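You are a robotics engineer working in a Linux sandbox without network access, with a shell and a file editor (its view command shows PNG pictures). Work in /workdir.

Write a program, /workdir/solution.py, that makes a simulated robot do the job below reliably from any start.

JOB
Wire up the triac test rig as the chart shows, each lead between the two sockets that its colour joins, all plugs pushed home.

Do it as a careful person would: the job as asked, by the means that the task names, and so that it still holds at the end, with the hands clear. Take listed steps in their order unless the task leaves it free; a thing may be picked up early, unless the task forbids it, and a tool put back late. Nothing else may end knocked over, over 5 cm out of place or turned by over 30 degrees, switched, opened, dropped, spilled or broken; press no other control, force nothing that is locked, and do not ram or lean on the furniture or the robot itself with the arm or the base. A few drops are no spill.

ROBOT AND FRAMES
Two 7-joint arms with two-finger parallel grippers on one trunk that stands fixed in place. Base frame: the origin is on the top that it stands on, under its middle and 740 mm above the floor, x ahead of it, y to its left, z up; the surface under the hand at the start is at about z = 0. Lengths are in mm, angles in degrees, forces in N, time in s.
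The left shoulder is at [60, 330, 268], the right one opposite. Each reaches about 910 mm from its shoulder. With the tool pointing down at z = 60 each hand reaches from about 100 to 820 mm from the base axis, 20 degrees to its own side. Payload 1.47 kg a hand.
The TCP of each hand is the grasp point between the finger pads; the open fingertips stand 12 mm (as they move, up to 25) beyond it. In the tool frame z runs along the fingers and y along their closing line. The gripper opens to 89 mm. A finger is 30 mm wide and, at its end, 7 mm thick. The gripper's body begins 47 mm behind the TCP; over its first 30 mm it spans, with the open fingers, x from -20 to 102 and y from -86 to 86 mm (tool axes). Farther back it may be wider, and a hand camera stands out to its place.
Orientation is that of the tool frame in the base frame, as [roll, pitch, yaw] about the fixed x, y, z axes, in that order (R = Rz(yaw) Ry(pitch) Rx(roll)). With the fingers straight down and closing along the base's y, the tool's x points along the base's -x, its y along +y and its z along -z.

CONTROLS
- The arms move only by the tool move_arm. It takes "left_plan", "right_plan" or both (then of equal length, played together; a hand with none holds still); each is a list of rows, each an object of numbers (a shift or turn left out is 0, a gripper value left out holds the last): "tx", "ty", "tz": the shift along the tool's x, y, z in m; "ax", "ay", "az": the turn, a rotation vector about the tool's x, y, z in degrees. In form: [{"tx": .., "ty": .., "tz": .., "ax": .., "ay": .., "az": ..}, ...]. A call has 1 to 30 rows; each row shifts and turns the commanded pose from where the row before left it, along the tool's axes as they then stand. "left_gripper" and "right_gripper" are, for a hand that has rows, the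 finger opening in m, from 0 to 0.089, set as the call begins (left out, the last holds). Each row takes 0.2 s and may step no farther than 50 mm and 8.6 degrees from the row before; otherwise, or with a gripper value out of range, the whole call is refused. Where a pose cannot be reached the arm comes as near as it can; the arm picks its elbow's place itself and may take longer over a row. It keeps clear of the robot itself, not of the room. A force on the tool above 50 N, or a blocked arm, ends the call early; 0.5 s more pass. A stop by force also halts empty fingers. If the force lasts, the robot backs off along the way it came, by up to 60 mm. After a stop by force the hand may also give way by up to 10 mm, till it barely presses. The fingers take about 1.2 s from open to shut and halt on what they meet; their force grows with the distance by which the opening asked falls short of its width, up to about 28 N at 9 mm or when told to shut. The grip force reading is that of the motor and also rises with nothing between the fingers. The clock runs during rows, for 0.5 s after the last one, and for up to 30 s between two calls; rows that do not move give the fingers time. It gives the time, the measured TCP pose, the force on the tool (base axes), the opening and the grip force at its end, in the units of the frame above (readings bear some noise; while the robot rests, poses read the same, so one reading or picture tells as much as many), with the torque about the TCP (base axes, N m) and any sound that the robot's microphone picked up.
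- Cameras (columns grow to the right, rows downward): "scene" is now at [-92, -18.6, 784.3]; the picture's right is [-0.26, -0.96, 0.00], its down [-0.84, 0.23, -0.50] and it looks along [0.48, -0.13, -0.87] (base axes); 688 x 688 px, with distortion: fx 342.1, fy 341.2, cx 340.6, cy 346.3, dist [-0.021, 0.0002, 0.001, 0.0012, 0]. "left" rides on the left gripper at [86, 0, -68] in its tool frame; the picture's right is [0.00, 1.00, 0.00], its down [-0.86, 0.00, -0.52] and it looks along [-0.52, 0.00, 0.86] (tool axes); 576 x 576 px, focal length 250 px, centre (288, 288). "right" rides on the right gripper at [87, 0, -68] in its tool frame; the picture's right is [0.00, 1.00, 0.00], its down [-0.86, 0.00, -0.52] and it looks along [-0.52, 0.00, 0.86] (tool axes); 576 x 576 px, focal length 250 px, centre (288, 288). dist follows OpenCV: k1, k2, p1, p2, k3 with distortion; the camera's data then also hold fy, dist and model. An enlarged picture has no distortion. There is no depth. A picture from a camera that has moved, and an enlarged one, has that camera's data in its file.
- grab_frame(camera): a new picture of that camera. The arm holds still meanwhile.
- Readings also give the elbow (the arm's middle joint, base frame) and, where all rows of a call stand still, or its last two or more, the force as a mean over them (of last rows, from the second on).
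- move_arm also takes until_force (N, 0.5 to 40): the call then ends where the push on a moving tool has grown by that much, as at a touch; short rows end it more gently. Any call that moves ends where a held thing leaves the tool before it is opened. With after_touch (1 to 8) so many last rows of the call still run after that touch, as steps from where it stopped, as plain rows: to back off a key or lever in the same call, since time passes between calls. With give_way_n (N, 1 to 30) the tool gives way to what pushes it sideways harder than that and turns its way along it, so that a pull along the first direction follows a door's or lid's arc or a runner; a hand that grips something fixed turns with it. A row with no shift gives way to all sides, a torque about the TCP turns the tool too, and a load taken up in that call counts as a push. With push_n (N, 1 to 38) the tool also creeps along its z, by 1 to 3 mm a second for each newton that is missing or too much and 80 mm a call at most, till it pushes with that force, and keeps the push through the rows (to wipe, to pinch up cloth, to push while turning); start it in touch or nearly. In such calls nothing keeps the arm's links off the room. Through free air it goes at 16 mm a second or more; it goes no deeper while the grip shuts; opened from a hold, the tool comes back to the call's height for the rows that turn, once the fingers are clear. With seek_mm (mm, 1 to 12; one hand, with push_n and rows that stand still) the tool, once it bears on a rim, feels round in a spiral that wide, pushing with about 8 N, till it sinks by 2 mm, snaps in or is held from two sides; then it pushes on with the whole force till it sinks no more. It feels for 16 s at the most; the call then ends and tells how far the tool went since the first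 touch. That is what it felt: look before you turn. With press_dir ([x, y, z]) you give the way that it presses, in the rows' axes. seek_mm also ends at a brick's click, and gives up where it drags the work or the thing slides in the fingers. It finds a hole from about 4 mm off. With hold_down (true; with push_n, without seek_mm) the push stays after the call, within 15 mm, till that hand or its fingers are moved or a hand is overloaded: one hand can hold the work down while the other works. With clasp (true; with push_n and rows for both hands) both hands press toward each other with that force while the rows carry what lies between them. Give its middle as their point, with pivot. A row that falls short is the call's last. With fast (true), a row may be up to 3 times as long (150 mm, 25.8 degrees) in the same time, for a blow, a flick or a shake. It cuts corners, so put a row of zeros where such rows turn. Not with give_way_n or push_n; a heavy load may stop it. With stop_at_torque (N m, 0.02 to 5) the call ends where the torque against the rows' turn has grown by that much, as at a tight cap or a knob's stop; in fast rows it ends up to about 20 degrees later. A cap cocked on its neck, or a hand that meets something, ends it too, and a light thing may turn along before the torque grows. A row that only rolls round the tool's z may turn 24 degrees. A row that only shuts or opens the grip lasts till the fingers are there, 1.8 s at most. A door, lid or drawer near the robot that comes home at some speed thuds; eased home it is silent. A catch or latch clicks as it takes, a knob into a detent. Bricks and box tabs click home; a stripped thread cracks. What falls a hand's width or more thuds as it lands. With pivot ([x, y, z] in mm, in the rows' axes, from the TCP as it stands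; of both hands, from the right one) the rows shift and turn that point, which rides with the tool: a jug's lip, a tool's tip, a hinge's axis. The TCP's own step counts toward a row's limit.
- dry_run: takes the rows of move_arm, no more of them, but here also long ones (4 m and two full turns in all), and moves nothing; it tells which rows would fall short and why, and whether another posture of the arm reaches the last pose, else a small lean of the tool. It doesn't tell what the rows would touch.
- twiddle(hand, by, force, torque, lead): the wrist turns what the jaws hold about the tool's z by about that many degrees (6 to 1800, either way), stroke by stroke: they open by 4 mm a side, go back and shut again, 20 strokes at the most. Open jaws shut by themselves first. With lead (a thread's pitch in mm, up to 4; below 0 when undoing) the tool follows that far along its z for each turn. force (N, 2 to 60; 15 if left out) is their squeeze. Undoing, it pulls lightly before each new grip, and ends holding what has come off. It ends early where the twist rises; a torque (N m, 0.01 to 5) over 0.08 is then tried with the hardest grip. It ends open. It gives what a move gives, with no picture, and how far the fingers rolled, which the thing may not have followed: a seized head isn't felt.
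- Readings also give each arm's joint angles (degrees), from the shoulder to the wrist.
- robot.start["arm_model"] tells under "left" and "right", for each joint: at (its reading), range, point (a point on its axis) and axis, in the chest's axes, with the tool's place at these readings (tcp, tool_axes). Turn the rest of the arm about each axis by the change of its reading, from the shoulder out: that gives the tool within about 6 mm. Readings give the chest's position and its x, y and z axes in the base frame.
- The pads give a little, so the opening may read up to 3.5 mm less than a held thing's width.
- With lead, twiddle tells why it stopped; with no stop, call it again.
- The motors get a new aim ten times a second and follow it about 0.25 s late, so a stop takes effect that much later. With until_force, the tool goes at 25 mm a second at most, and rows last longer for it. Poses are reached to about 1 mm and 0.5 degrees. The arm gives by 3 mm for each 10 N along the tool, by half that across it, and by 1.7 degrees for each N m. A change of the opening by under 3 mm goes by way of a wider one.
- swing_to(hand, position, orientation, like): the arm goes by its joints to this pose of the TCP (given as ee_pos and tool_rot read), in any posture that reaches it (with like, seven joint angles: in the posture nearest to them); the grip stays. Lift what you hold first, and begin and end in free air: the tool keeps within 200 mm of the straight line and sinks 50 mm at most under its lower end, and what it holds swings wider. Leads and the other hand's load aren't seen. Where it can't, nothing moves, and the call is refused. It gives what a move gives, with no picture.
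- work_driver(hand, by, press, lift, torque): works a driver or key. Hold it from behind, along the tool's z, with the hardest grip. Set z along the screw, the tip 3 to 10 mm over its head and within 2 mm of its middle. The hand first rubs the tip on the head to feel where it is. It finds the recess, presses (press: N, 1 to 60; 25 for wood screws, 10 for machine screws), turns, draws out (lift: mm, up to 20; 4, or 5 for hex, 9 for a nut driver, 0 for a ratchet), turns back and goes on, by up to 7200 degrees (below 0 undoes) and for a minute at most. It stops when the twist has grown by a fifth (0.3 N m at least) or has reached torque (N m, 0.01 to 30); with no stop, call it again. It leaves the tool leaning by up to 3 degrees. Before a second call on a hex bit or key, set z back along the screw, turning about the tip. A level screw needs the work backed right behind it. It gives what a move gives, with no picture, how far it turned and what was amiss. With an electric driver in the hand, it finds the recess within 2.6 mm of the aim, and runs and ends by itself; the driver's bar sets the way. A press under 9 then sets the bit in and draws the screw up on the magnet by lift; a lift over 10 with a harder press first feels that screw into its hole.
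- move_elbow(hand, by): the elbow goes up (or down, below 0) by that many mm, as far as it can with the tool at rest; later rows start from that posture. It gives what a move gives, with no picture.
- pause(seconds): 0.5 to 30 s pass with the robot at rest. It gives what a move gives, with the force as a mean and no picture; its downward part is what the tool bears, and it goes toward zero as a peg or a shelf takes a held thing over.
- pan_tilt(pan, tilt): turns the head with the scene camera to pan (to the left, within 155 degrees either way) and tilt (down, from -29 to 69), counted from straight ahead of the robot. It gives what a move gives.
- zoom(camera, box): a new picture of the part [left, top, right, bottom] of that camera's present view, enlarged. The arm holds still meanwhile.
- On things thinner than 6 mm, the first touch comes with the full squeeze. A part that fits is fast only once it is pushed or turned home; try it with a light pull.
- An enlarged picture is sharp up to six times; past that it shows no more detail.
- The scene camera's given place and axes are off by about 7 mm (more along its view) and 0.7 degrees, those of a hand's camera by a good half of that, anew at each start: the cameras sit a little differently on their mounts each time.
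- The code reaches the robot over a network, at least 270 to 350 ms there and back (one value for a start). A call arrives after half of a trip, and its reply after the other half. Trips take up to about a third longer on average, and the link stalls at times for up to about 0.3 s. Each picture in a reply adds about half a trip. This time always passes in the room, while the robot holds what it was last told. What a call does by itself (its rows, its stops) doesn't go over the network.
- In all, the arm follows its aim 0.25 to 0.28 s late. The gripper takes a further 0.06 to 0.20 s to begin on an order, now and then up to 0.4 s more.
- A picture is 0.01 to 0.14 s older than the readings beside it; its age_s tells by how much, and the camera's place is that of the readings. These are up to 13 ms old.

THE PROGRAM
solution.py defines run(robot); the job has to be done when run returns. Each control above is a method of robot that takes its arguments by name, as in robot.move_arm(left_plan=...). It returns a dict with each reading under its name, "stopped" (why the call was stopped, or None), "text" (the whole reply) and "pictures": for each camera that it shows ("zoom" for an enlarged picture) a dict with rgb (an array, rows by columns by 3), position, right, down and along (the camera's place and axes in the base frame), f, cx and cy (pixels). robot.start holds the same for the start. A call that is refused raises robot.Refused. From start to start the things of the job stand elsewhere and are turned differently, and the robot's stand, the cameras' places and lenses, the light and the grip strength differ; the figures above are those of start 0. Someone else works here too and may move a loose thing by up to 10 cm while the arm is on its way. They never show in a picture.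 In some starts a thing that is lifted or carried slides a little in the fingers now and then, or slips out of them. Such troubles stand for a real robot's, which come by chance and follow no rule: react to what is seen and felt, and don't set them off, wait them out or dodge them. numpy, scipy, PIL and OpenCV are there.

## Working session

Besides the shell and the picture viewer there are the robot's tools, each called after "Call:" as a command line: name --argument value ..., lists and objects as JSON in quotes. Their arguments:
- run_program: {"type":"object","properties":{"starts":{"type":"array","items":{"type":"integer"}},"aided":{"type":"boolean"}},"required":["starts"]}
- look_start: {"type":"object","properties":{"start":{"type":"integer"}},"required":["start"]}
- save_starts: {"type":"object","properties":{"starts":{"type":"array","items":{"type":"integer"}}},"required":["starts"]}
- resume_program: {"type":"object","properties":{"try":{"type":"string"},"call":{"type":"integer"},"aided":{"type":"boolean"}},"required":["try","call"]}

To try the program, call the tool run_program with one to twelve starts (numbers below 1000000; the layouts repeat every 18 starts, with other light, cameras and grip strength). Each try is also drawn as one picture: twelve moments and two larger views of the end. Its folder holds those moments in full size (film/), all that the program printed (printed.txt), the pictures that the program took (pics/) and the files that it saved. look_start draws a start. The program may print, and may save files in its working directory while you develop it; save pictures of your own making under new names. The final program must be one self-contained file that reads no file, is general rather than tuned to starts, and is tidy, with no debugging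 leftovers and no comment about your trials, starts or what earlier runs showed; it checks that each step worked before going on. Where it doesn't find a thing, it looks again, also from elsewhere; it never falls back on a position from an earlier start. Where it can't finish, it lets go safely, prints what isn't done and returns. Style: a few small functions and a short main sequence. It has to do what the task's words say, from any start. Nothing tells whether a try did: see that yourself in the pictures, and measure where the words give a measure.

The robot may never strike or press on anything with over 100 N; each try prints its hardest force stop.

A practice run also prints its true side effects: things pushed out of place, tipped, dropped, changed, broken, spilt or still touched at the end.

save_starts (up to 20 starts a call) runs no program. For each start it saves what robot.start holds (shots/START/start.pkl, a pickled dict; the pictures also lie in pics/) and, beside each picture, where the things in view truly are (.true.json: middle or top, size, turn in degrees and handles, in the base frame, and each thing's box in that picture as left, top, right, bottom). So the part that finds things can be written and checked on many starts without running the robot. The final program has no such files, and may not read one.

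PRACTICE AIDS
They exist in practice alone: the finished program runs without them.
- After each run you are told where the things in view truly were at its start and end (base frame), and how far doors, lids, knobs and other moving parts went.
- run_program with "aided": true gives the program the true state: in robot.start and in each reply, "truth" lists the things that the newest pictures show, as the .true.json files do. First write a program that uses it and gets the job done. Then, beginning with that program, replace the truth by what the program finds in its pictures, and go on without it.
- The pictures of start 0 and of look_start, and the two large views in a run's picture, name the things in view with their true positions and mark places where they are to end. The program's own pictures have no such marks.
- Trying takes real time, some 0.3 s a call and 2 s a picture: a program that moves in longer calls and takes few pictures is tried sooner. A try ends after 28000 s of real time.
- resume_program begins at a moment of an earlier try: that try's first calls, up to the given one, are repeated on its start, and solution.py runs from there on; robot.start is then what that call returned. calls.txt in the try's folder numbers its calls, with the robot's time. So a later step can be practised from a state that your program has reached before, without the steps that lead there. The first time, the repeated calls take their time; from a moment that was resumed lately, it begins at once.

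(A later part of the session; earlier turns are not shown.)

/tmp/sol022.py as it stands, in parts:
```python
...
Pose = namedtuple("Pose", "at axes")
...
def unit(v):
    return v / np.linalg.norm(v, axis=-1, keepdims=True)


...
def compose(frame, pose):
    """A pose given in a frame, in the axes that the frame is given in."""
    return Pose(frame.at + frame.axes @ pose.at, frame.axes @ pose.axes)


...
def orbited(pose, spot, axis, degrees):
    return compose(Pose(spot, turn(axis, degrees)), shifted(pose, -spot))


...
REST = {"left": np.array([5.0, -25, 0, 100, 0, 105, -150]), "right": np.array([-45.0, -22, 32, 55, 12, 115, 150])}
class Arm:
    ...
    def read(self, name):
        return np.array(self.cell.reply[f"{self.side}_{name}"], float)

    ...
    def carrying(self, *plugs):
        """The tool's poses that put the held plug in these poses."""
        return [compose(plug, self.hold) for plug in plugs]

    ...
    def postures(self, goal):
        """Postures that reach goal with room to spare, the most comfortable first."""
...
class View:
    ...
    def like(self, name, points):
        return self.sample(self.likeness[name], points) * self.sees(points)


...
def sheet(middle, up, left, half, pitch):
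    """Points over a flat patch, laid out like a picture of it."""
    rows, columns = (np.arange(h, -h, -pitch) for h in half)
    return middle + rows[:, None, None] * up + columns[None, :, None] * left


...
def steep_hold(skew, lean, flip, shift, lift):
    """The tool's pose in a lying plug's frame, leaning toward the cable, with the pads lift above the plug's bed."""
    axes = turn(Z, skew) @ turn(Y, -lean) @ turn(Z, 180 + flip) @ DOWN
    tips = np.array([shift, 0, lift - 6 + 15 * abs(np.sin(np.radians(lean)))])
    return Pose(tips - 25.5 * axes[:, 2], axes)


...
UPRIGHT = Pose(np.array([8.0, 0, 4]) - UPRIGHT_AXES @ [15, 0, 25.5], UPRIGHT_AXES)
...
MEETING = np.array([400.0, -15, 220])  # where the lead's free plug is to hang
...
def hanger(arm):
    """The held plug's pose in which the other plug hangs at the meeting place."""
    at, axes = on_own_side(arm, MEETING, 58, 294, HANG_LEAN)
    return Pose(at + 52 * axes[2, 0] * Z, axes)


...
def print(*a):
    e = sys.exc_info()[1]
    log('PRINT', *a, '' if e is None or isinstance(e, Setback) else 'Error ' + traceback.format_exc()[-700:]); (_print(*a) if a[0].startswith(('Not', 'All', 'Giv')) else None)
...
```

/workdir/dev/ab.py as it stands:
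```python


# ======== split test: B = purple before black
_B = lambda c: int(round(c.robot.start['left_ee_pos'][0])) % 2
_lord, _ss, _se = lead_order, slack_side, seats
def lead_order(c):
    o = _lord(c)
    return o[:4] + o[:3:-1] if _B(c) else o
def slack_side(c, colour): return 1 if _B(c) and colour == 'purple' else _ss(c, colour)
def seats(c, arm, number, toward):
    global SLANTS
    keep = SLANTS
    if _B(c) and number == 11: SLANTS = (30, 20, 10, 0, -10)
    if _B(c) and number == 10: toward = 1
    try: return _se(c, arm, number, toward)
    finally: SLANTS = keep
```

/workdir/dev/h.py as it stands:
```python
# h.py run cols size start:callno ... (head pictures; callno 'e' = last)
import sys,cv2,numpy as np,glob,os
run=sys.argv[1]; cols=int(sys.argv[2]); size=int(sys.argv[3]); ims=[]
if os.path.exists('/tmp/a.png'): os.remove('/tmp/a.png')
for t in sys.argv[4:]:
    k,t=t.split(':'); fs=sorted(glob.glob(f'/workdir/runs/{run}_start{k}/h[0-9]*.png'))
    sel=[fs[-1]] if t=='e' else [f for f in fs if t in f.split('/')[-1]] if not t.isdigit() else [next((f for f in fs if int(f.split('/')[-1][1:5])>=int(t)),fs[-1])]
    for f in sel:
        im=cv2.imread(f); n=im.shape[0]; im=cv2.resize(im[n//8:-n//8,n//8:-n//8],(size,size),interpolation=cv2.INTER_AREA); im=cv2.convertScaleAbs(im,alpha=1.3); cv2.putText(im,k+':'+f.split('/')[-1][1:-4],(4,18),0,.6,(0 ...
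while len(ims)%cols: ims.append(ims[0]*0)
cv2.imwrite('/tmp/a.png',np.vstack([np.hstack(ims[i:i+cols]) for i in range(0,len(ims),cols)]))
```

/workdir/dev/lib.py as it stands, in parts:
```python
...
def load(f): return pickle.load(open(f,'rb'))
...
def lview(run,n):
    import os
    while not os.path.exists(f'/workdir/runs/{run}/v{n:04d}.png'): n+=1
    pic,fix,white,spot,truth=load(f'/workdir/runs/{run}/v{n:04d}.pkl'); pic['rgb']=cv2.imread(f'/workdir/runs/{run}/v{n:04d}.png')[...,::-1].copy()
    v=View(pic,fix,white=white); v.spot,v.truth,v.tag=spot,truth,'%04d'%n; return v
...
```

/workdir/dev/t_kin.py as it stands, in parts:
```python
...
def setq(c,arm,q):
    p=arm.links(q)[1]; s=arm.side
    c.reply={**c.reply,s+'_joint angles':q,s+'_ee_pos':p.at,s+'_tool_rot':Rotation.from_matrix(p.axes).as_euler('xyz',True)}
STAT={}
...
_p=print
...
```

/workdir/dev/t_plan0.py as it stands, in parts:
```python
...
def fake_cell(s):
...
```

View /tmp/a.png

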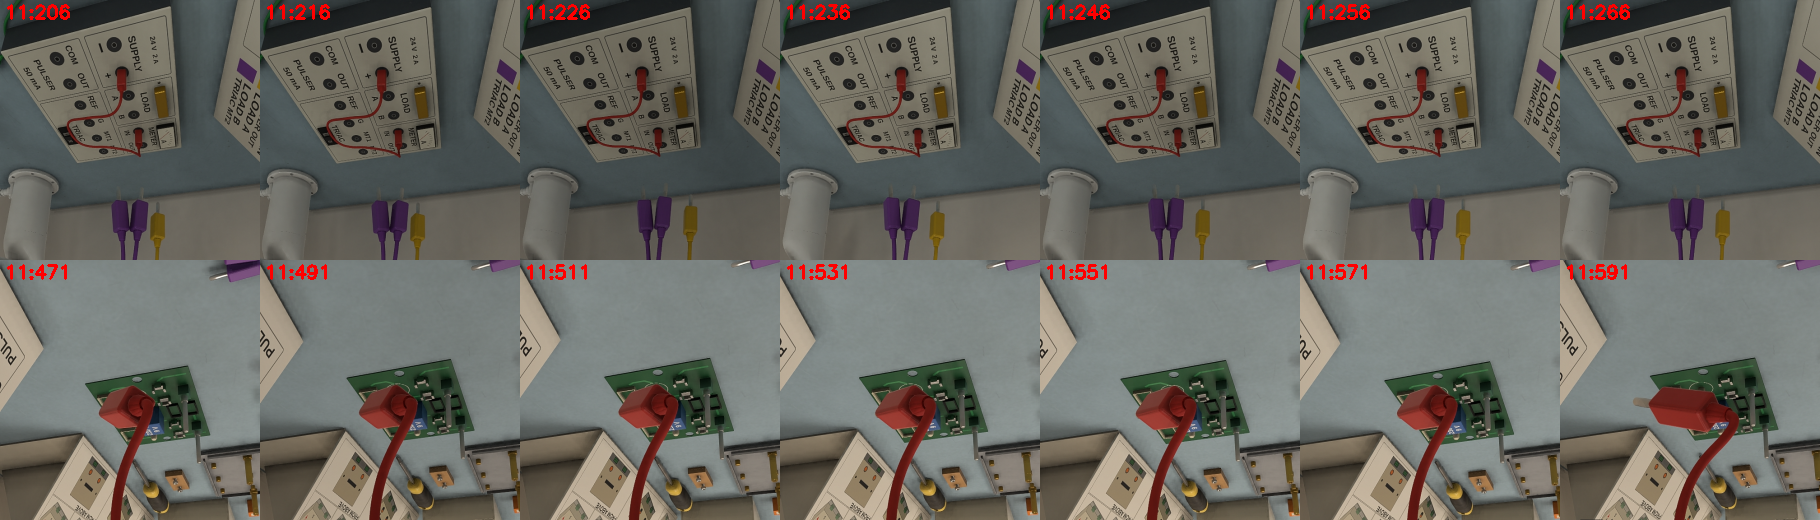

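```bash
cd /workdir/dev; cat t_plan0.py | head -30; cat > /tmp/t.py <<'EOF'
import sys; sys.argv=['x','[]']
exec(open('/workdir/dev/t_kin.py').read().split("real=(plug_spots")[0])
c,V=fake_cell(11); STAT.update(t=0,d={},c=c)
for a in c.arms: setq(c,a,REST[a.side])
for arm in c.arms:
    for name,hold in (('upright',UPRIGHT),('steep0',steep_hold(0,0,0,0,2)),('steep0f',steep_hold(0,0,180,0,2)),('steep25',steep_hold(0,25,0,0,2)),('steep25f',steep_hold(0,25,180,0,2))):
        arm.hold=hold; out=[]
        for ang in (-90,-60,-30,0,30,60,90):
            g=arm.carrying(orbited(hanger(arm),MEETING,Z,ang))[0]
            P=arm.postures(g); out.append('%d:%s'%(ang,[int(q[6]) for q in P][:3]))
        _p(arm.side,name,*out)
    arm.hold=None
EOF
python /tmp/t.py; sed -n '211,212p;221,222p' ../runs/022_start11/calls.txt
```

```text
exec(open('/workdir/dev/lib.py').read())
class Fake:
    class Refused(Exception): pass
def fake_cell(s):
    D,V,rig,fx=calibrated(s)
    r=Fake(); r.start=load(f'/workdir/shots/{s}/start.pkl')
    c=Cell(r); c.rig=rig
    c.wall=find_wall(View(r.start['pictures']['right'],fx[1]))+4
    up=turn(Y,30)@Z
    dots=two_rows(round_marks(V['head'],sheet(np.array([590,-100.,125]),up,Y,(260,420),1.5),24),up,Y,45)
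    read_chart(c,V['head'],dots)
    for k in('left0','right0','cal0','leftz0','rightz0'): note_floor(c,[V[k]])
    return c,V
if __name__=='__main__':
  ims=[]
  for s in eval(sys.argv[1]):
    c,V=fake_cell(s); print(s,'wall',c.wall,'rig',c.rig.at,'chart',c.chart.at, list(c.wiring.values())==[[1,4],[2,5],[7,9],[6,8],[3,11],[0,10]])
    print('   rest',{n:[p.at[:2].astype(int).tolist()+[round(heading_of(p.axes[:,0]))] for p in islice(resting_places(c,[m],c.socket(n)),2)] for n,m in((1,4),(2,5),(3,11))})
    ims.append(~c.covered*255)
    for side,spot,cols in(('right',np.array([280,-380,0.]),("red","yellow","purple")),('left',np.array([280,120,0.]),("black","blue","green"))):
        vs=[V[side+'z0'],V[side+'z1']]; note_floor(c,vs)
        for col in cols:
            plugs=[]
            for at,h in plug_spots(vs[0],col,spot,260):
                p=vs[1].sees(at+CROSS).all() and settle(c,col,vs,rough_plug(vs,col,at,h))
                if p: plugs.append(p)
            if not plugs: print('  ',col,'none'); continue
            t=time.time()
            try:
                p=make_plan(c,sorted(plugs,key=lambda p:p.crowding))
left upright -90:[] -60:[] -30:[83, 90, 75] 0:[111, 108, 117] 30:[132, 132, 129] 60:[-161, -162, 162] 90:[-132, -130, -128]
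left steep0 -90:[] -60:[] -30:[] 0:[112, 124, 125] 30:[136, 136, 152] 60:[-163, -164, 164] 90:[-136, -136, -134]
left steep0f -90:[] -60:[] -30:[] 0:[-67, -55, -54] 30:[-27, -26, -25] 60:[2, -12, 13] 90:[27, 27, 43]
left steep25 -90:[] -60:[] -30:[] 0:[111, 118, 102] 30:[150, 133, 133] 60:[-161, -162, 162] 90:[-134, -133, -133]
left steep25f -90:[] -60:[] -30:[] 0:[-68, -61, -77] 30:[-29, -23, -23] 60:[2, -14, 15] 90:[45, 24, 24]
right upright -90:[-143, -131, -129] -60:[156, 158, 159] -30:[144, 126, 125] 0:[107, 118, 102] 30:[79, 86, 72] 60:[] 90:[]
right steep0 -90:[-144, -132, -132] -60:[157, 160, 162] -30:[142, 128, 127] 0:[108, 116, 116] 30:[] 60:[] 90:[]
right steep0f -90:[35, 17, 16] -60:[-1, -17, -19] -30:[-37, -51, -52] 0:[-71, -63, -63] 30:[] 60:[] 90:[]
right steep25 -90:[-143, -130, -130] -60:[156, 158, 161] -30:[142, 126, 125] 0:[107, 107, 118] 30:[80, 88, 70] 60:[] 90:[]
right steep25f -90:[36, 16, 15] -60:[-1, -18, -21] -30:[-37, -53, -54] 0:[-72, -72, -61] 30:[-99, -91, -109] 60:[] 90:[]
211 472.3 s swing_to
212 473.6 s swing_to
221 493.5 s swing_to
222 495.3 s swing_to
```

```bash
cd /workdir; for k in 0 1 6 8 9 10 11 12 13 16 17; do echo -n "$k: "; awk '/LEAD/{c=$4} /seats/{if (c=="red"||c=="yellow") printf "%s bow %s; ", c, $6}' runs/022_start$k/log.txt; echo; done; python dev/h.py 022 6 320 8:101 8:over 8:e 2>/dev/null; python - <<'EOF'
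import subprocess,glob
args=[]
for k in (8,9,11,1):
    fs=sorted(glob.glob(f'/workdir/runs/022_start{k}/h[0-9]*.png'))
    sel=[f for f in fs if not f.endswith('_x.png')][:6]
    args+=[f'{k}:{int(f.split("/")[-1][1:5])}' for f in sel]
subprocess.run(['python','/workdir/dev/h.py','022','6','330']+args)
EOF
```

```text
0: red bow 50; yellow bow 50; yellow bow 50; 
1: red bow 50; yellow bow 50; 
6: red bow 50; yellow bow 50; yellow bow 30; 
8: red bow 50; yellow bow 50; 
9: red bow 50; yellow bow 50; 
10: red bow 50; yellow bow 50; 
11: red bow 50; 
12: red bow 50; yellow bow 50; 
13: red bow 50; yellow bow 50; 
16: red bow 50; yellow bow 50; 
17: red bow 50; yellow bow 50; 
```

View /tmp/a.png

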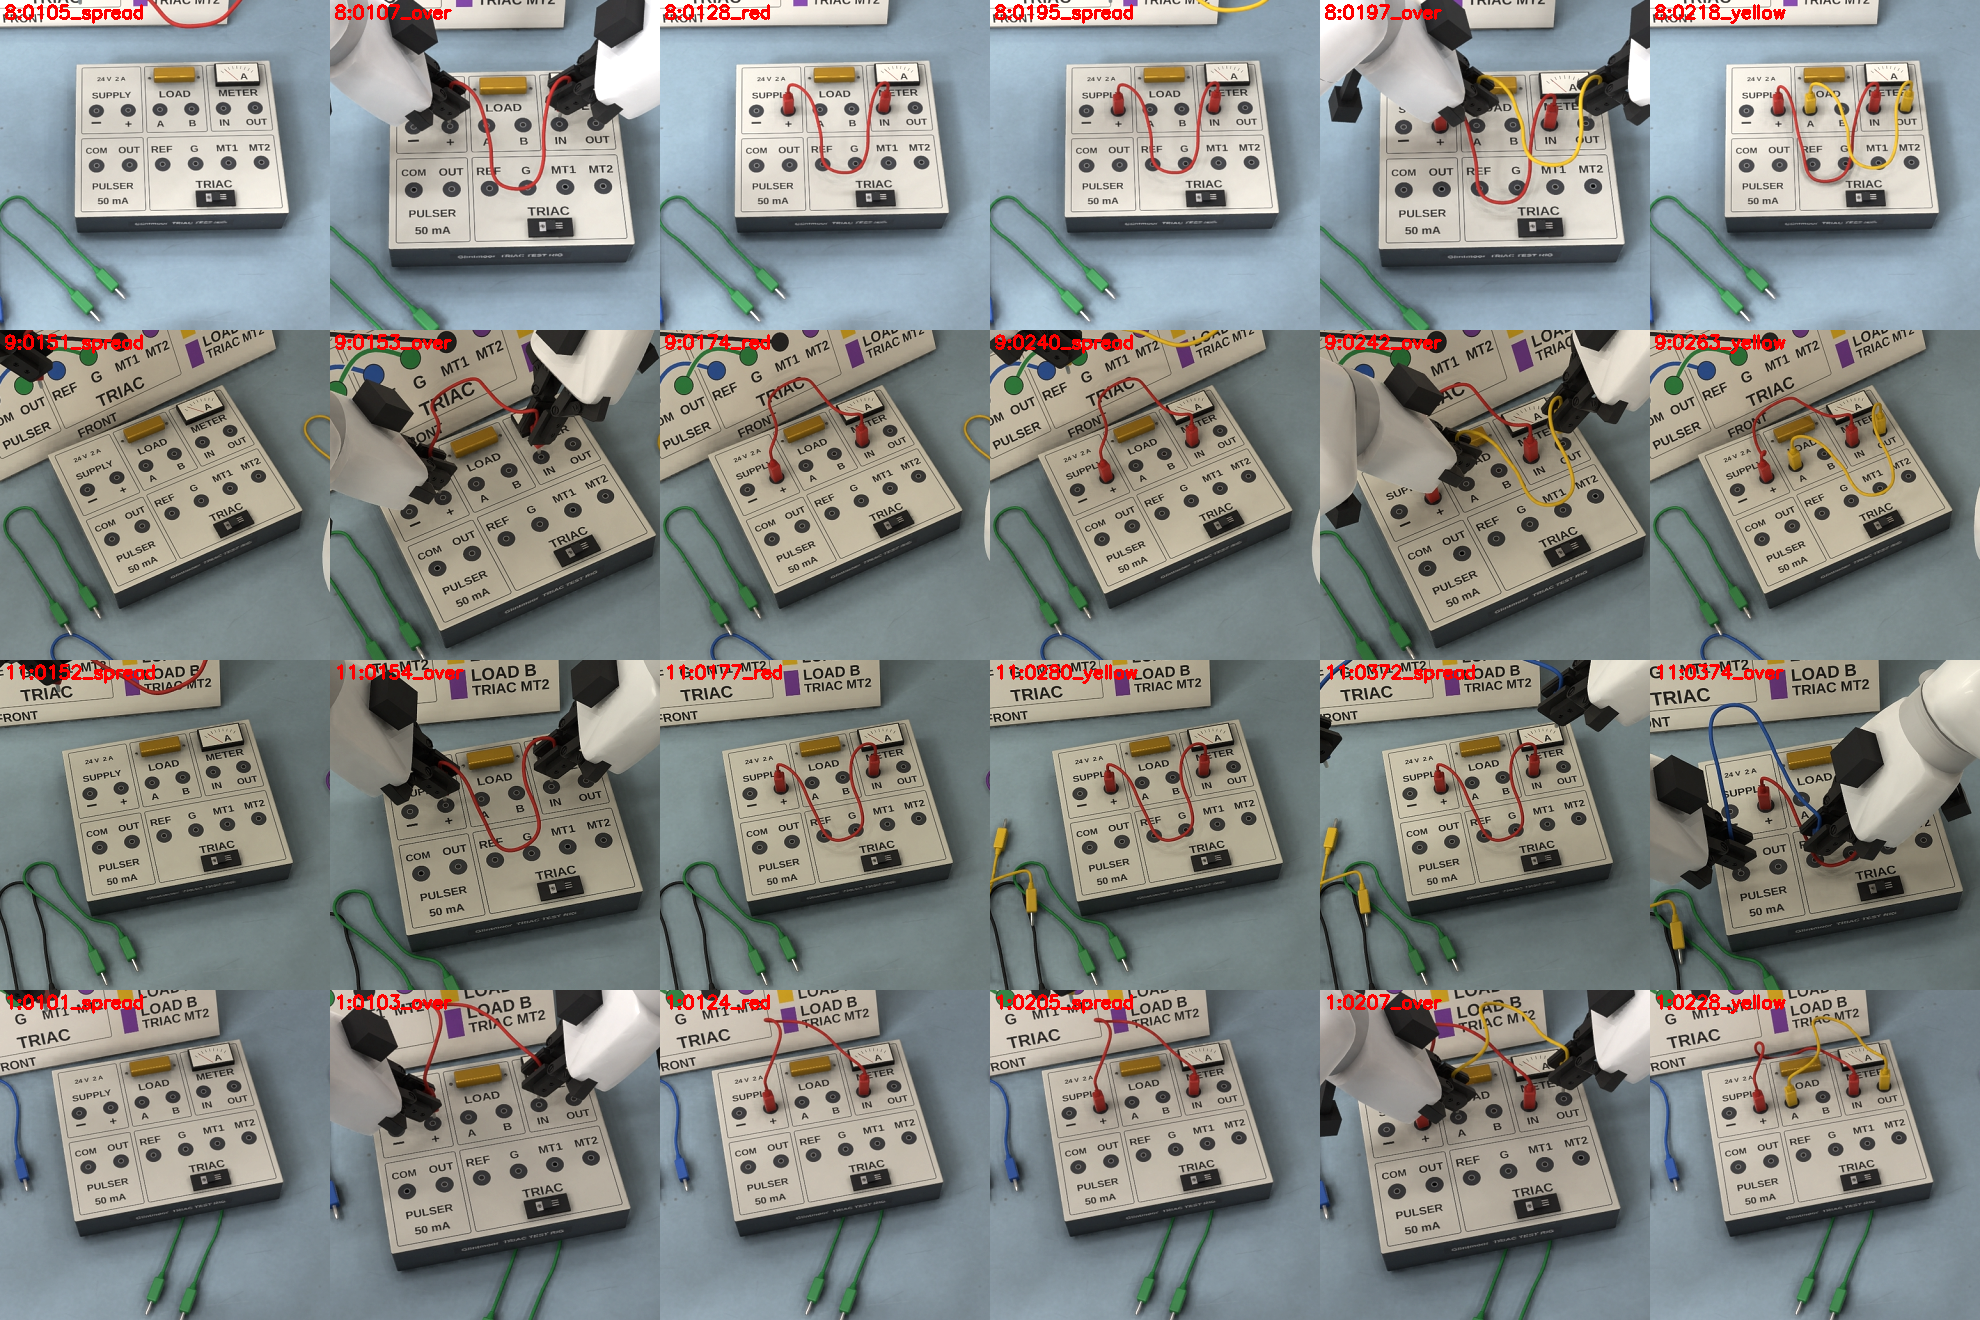

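```bash
cd /workdir; grep -ho "'heard[^']*'" runs/0*/log.txt | sort | uniq -c; for d in runs/018_* runs/022_*; do echo -n "${d#runs/}: $(( $(grep -o "heard[^']*" $d/log.txt | grep -o snap | wc -l) - $(grep -o "heard[^']*" $d/log.txt | grep -o pop | wc -l) ));  "; done; echo; cat > dev/t_chk.py <<'EOF'
from lib import *
import re,os
rows=[]
for f in sorted(glob.glob('/workdir/runs/022_start*/state_*_check.pkl')):
    run=f.split('/')[-2]; n=int(f[-14:-10]); d=load(f); rig=Pose(*d['rig'])
    ns=[int(x[-8:-4]) for x in sorted(glob.glob(f'/workdir/runs/{run}/v*.png'))]; ns=[x for x in ns if x<=n][-2:]
    V=[lview(run,k) for k in ns]
    for num,s in d['seats'].items():
        col=next(k for k,v in d['wiring'].items() if num in v); p=compose(rig,Pose(*s))
        out=[]
        for v in V:
            ray=unit(p.at-v.at); side=unit(np.cross(ray,Z))
            pts=sheet(p.at-4*Z,Z,side,(8,3),1.0)
            out.append(v.like(col,pts).mean())
        rows.append((max(out),run[4:],n,num,col,np.round(out,2).tolist()))
rows.sort()
for r in rows[:22]: print(*r[1:])
print(len(rows),np.percentile([r[0] for r in rows],[5,10,25,50]))
EOF
cd dev; python t_chk.py
```

```text
     44 'heard: pop'
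      1 'heard: pop, thud'
    262 'heard: snap'
      4 'heard: thud'
      1 'heard: thud, thud'
018_start0: 4;  018_start1: 6;  018_start14: 6;  018_start15: 9;  018_start2: 5;  018_start3: 6;  018_start4: 9;  018_start5: 6;  018_start7: 8;  018_start9: 2;  022_start0: 7;  022_start1: 12;  022_start10: 12;  022_start11: 4;  022_start12: 12;  022_start13: 12;  022_start15: 0;  022_start16: 12;  022_start17: 12;  022_start6: 12;  022_start8: 10;  022_start9: 10;  
start0 693 5 yellow [0.0, 0.0]
start11 631 1 red [0.0, 0.0]
start11 631 4 red [0.0, 0.0]
start11 722 1 red [0.0, 0.0]
start11 722 4 red [0.0, 0.0]
start17 581 2 yellow [0.09000000357627869, 0.5299999713897705]
start10 554 1 red [0.550000011920929, 0.38999998569488525]
start10 646 1 red [0.5799999833106995, 0.5899999737739563]
start13 594 8 blue [0.3199999928474426, 0.6000000238418579]
start10 646 9 green [0.5400000214576721, 0.6399999856948853]
start17 605 2 yellow [0.38999998569488525, 0.6700000166893005]
start8 558 9 green [0.8100000023841858, 0.8100000023841858]
start8 660 9 green [0.8199999928474426, 0.7099999785423279]
start6 687 9 green [0.75, 0.8299999833106995]
start6 574 9 green [0.7599999904632568, 0.8399999737739563]
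start17 695 2 yellow [0.4099999964237213, 0.9200000166893005]
start10 554 9 green [0.5199999809265137, 0.949999988079071]
start11 405 8 blue [0.9300000071525574, 0.9900000095367432]
start11 426 8 blue [0.9700000286102295, 1.0]
start9 602 10 black [1.0, 0.9900000095367432]
start6 574 7 green [0.6600000262260437, 1.0]
start0 133 1 red [1.0, 1.0]
588 [1. 1. 1. 1.]
```

```bash
cd /workdir; ls; ls src dev; wc -l src/*; cat dev/build.sh
```

```text
dev
pics
runs
shots
solution.py
src
start0
dev:
ab.py
base.py
build.sh
e1.py
e2.py
e3.py
e4.py
e5.py
e6.py
e7.py
h.py
kin.py
layouts.pkl
layouts.py
lib.py
log.py
mkres.py
mont.py
pushes.py
src_018
src_old1
sum.sh
survey.py
t_balls.py
t_cal.py
t_cal2.py
t_catch.py
t_catch2.py
t_chart.py
t_chk.py
t_close.py
t_close2.py
t_close3.py
t_col.py
t_floor.py
t_g.py
t_grid.py
t_h2.py
t_hang.py
t_ins.py
t_ins2.py
t_kin.py
t_lay.py
t_like.py
t_mid.py
t_mv.py
t_plan0.py
t_plan1.py
t_plug.py
t_plug2.py
t_rest.py
t_rest2.py
t_trk.py
t_wall.py
t_z.py
tr.py
v.py
vis.py
x1.py
x2.py

src:
a_geom.py
b_arm.py
c_view.py
d_cell.py
e_plug.py
f_look.py
g_pick.py
h_catch.py
h_plug.py
i_main.py
  152 src/a_geom.py
  215 src/b_arm.py
  111 src/c_view.py
  222 src/d_cell.py
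  114 src/e_plug.py
   94 src/f_look.py
  118 src/g_pick.py
  181 src/h_catch.py
  201 src/h_plug.py
  105 src/i_main.py
 1513 total
#!/bin/bash
# build.sh [extra dev files]
cd /workdir && cat src/*.py "$@" > solution.py && python -c "import ast;ast.parse(open('solution.py').read())" && wc -l solution.py
```

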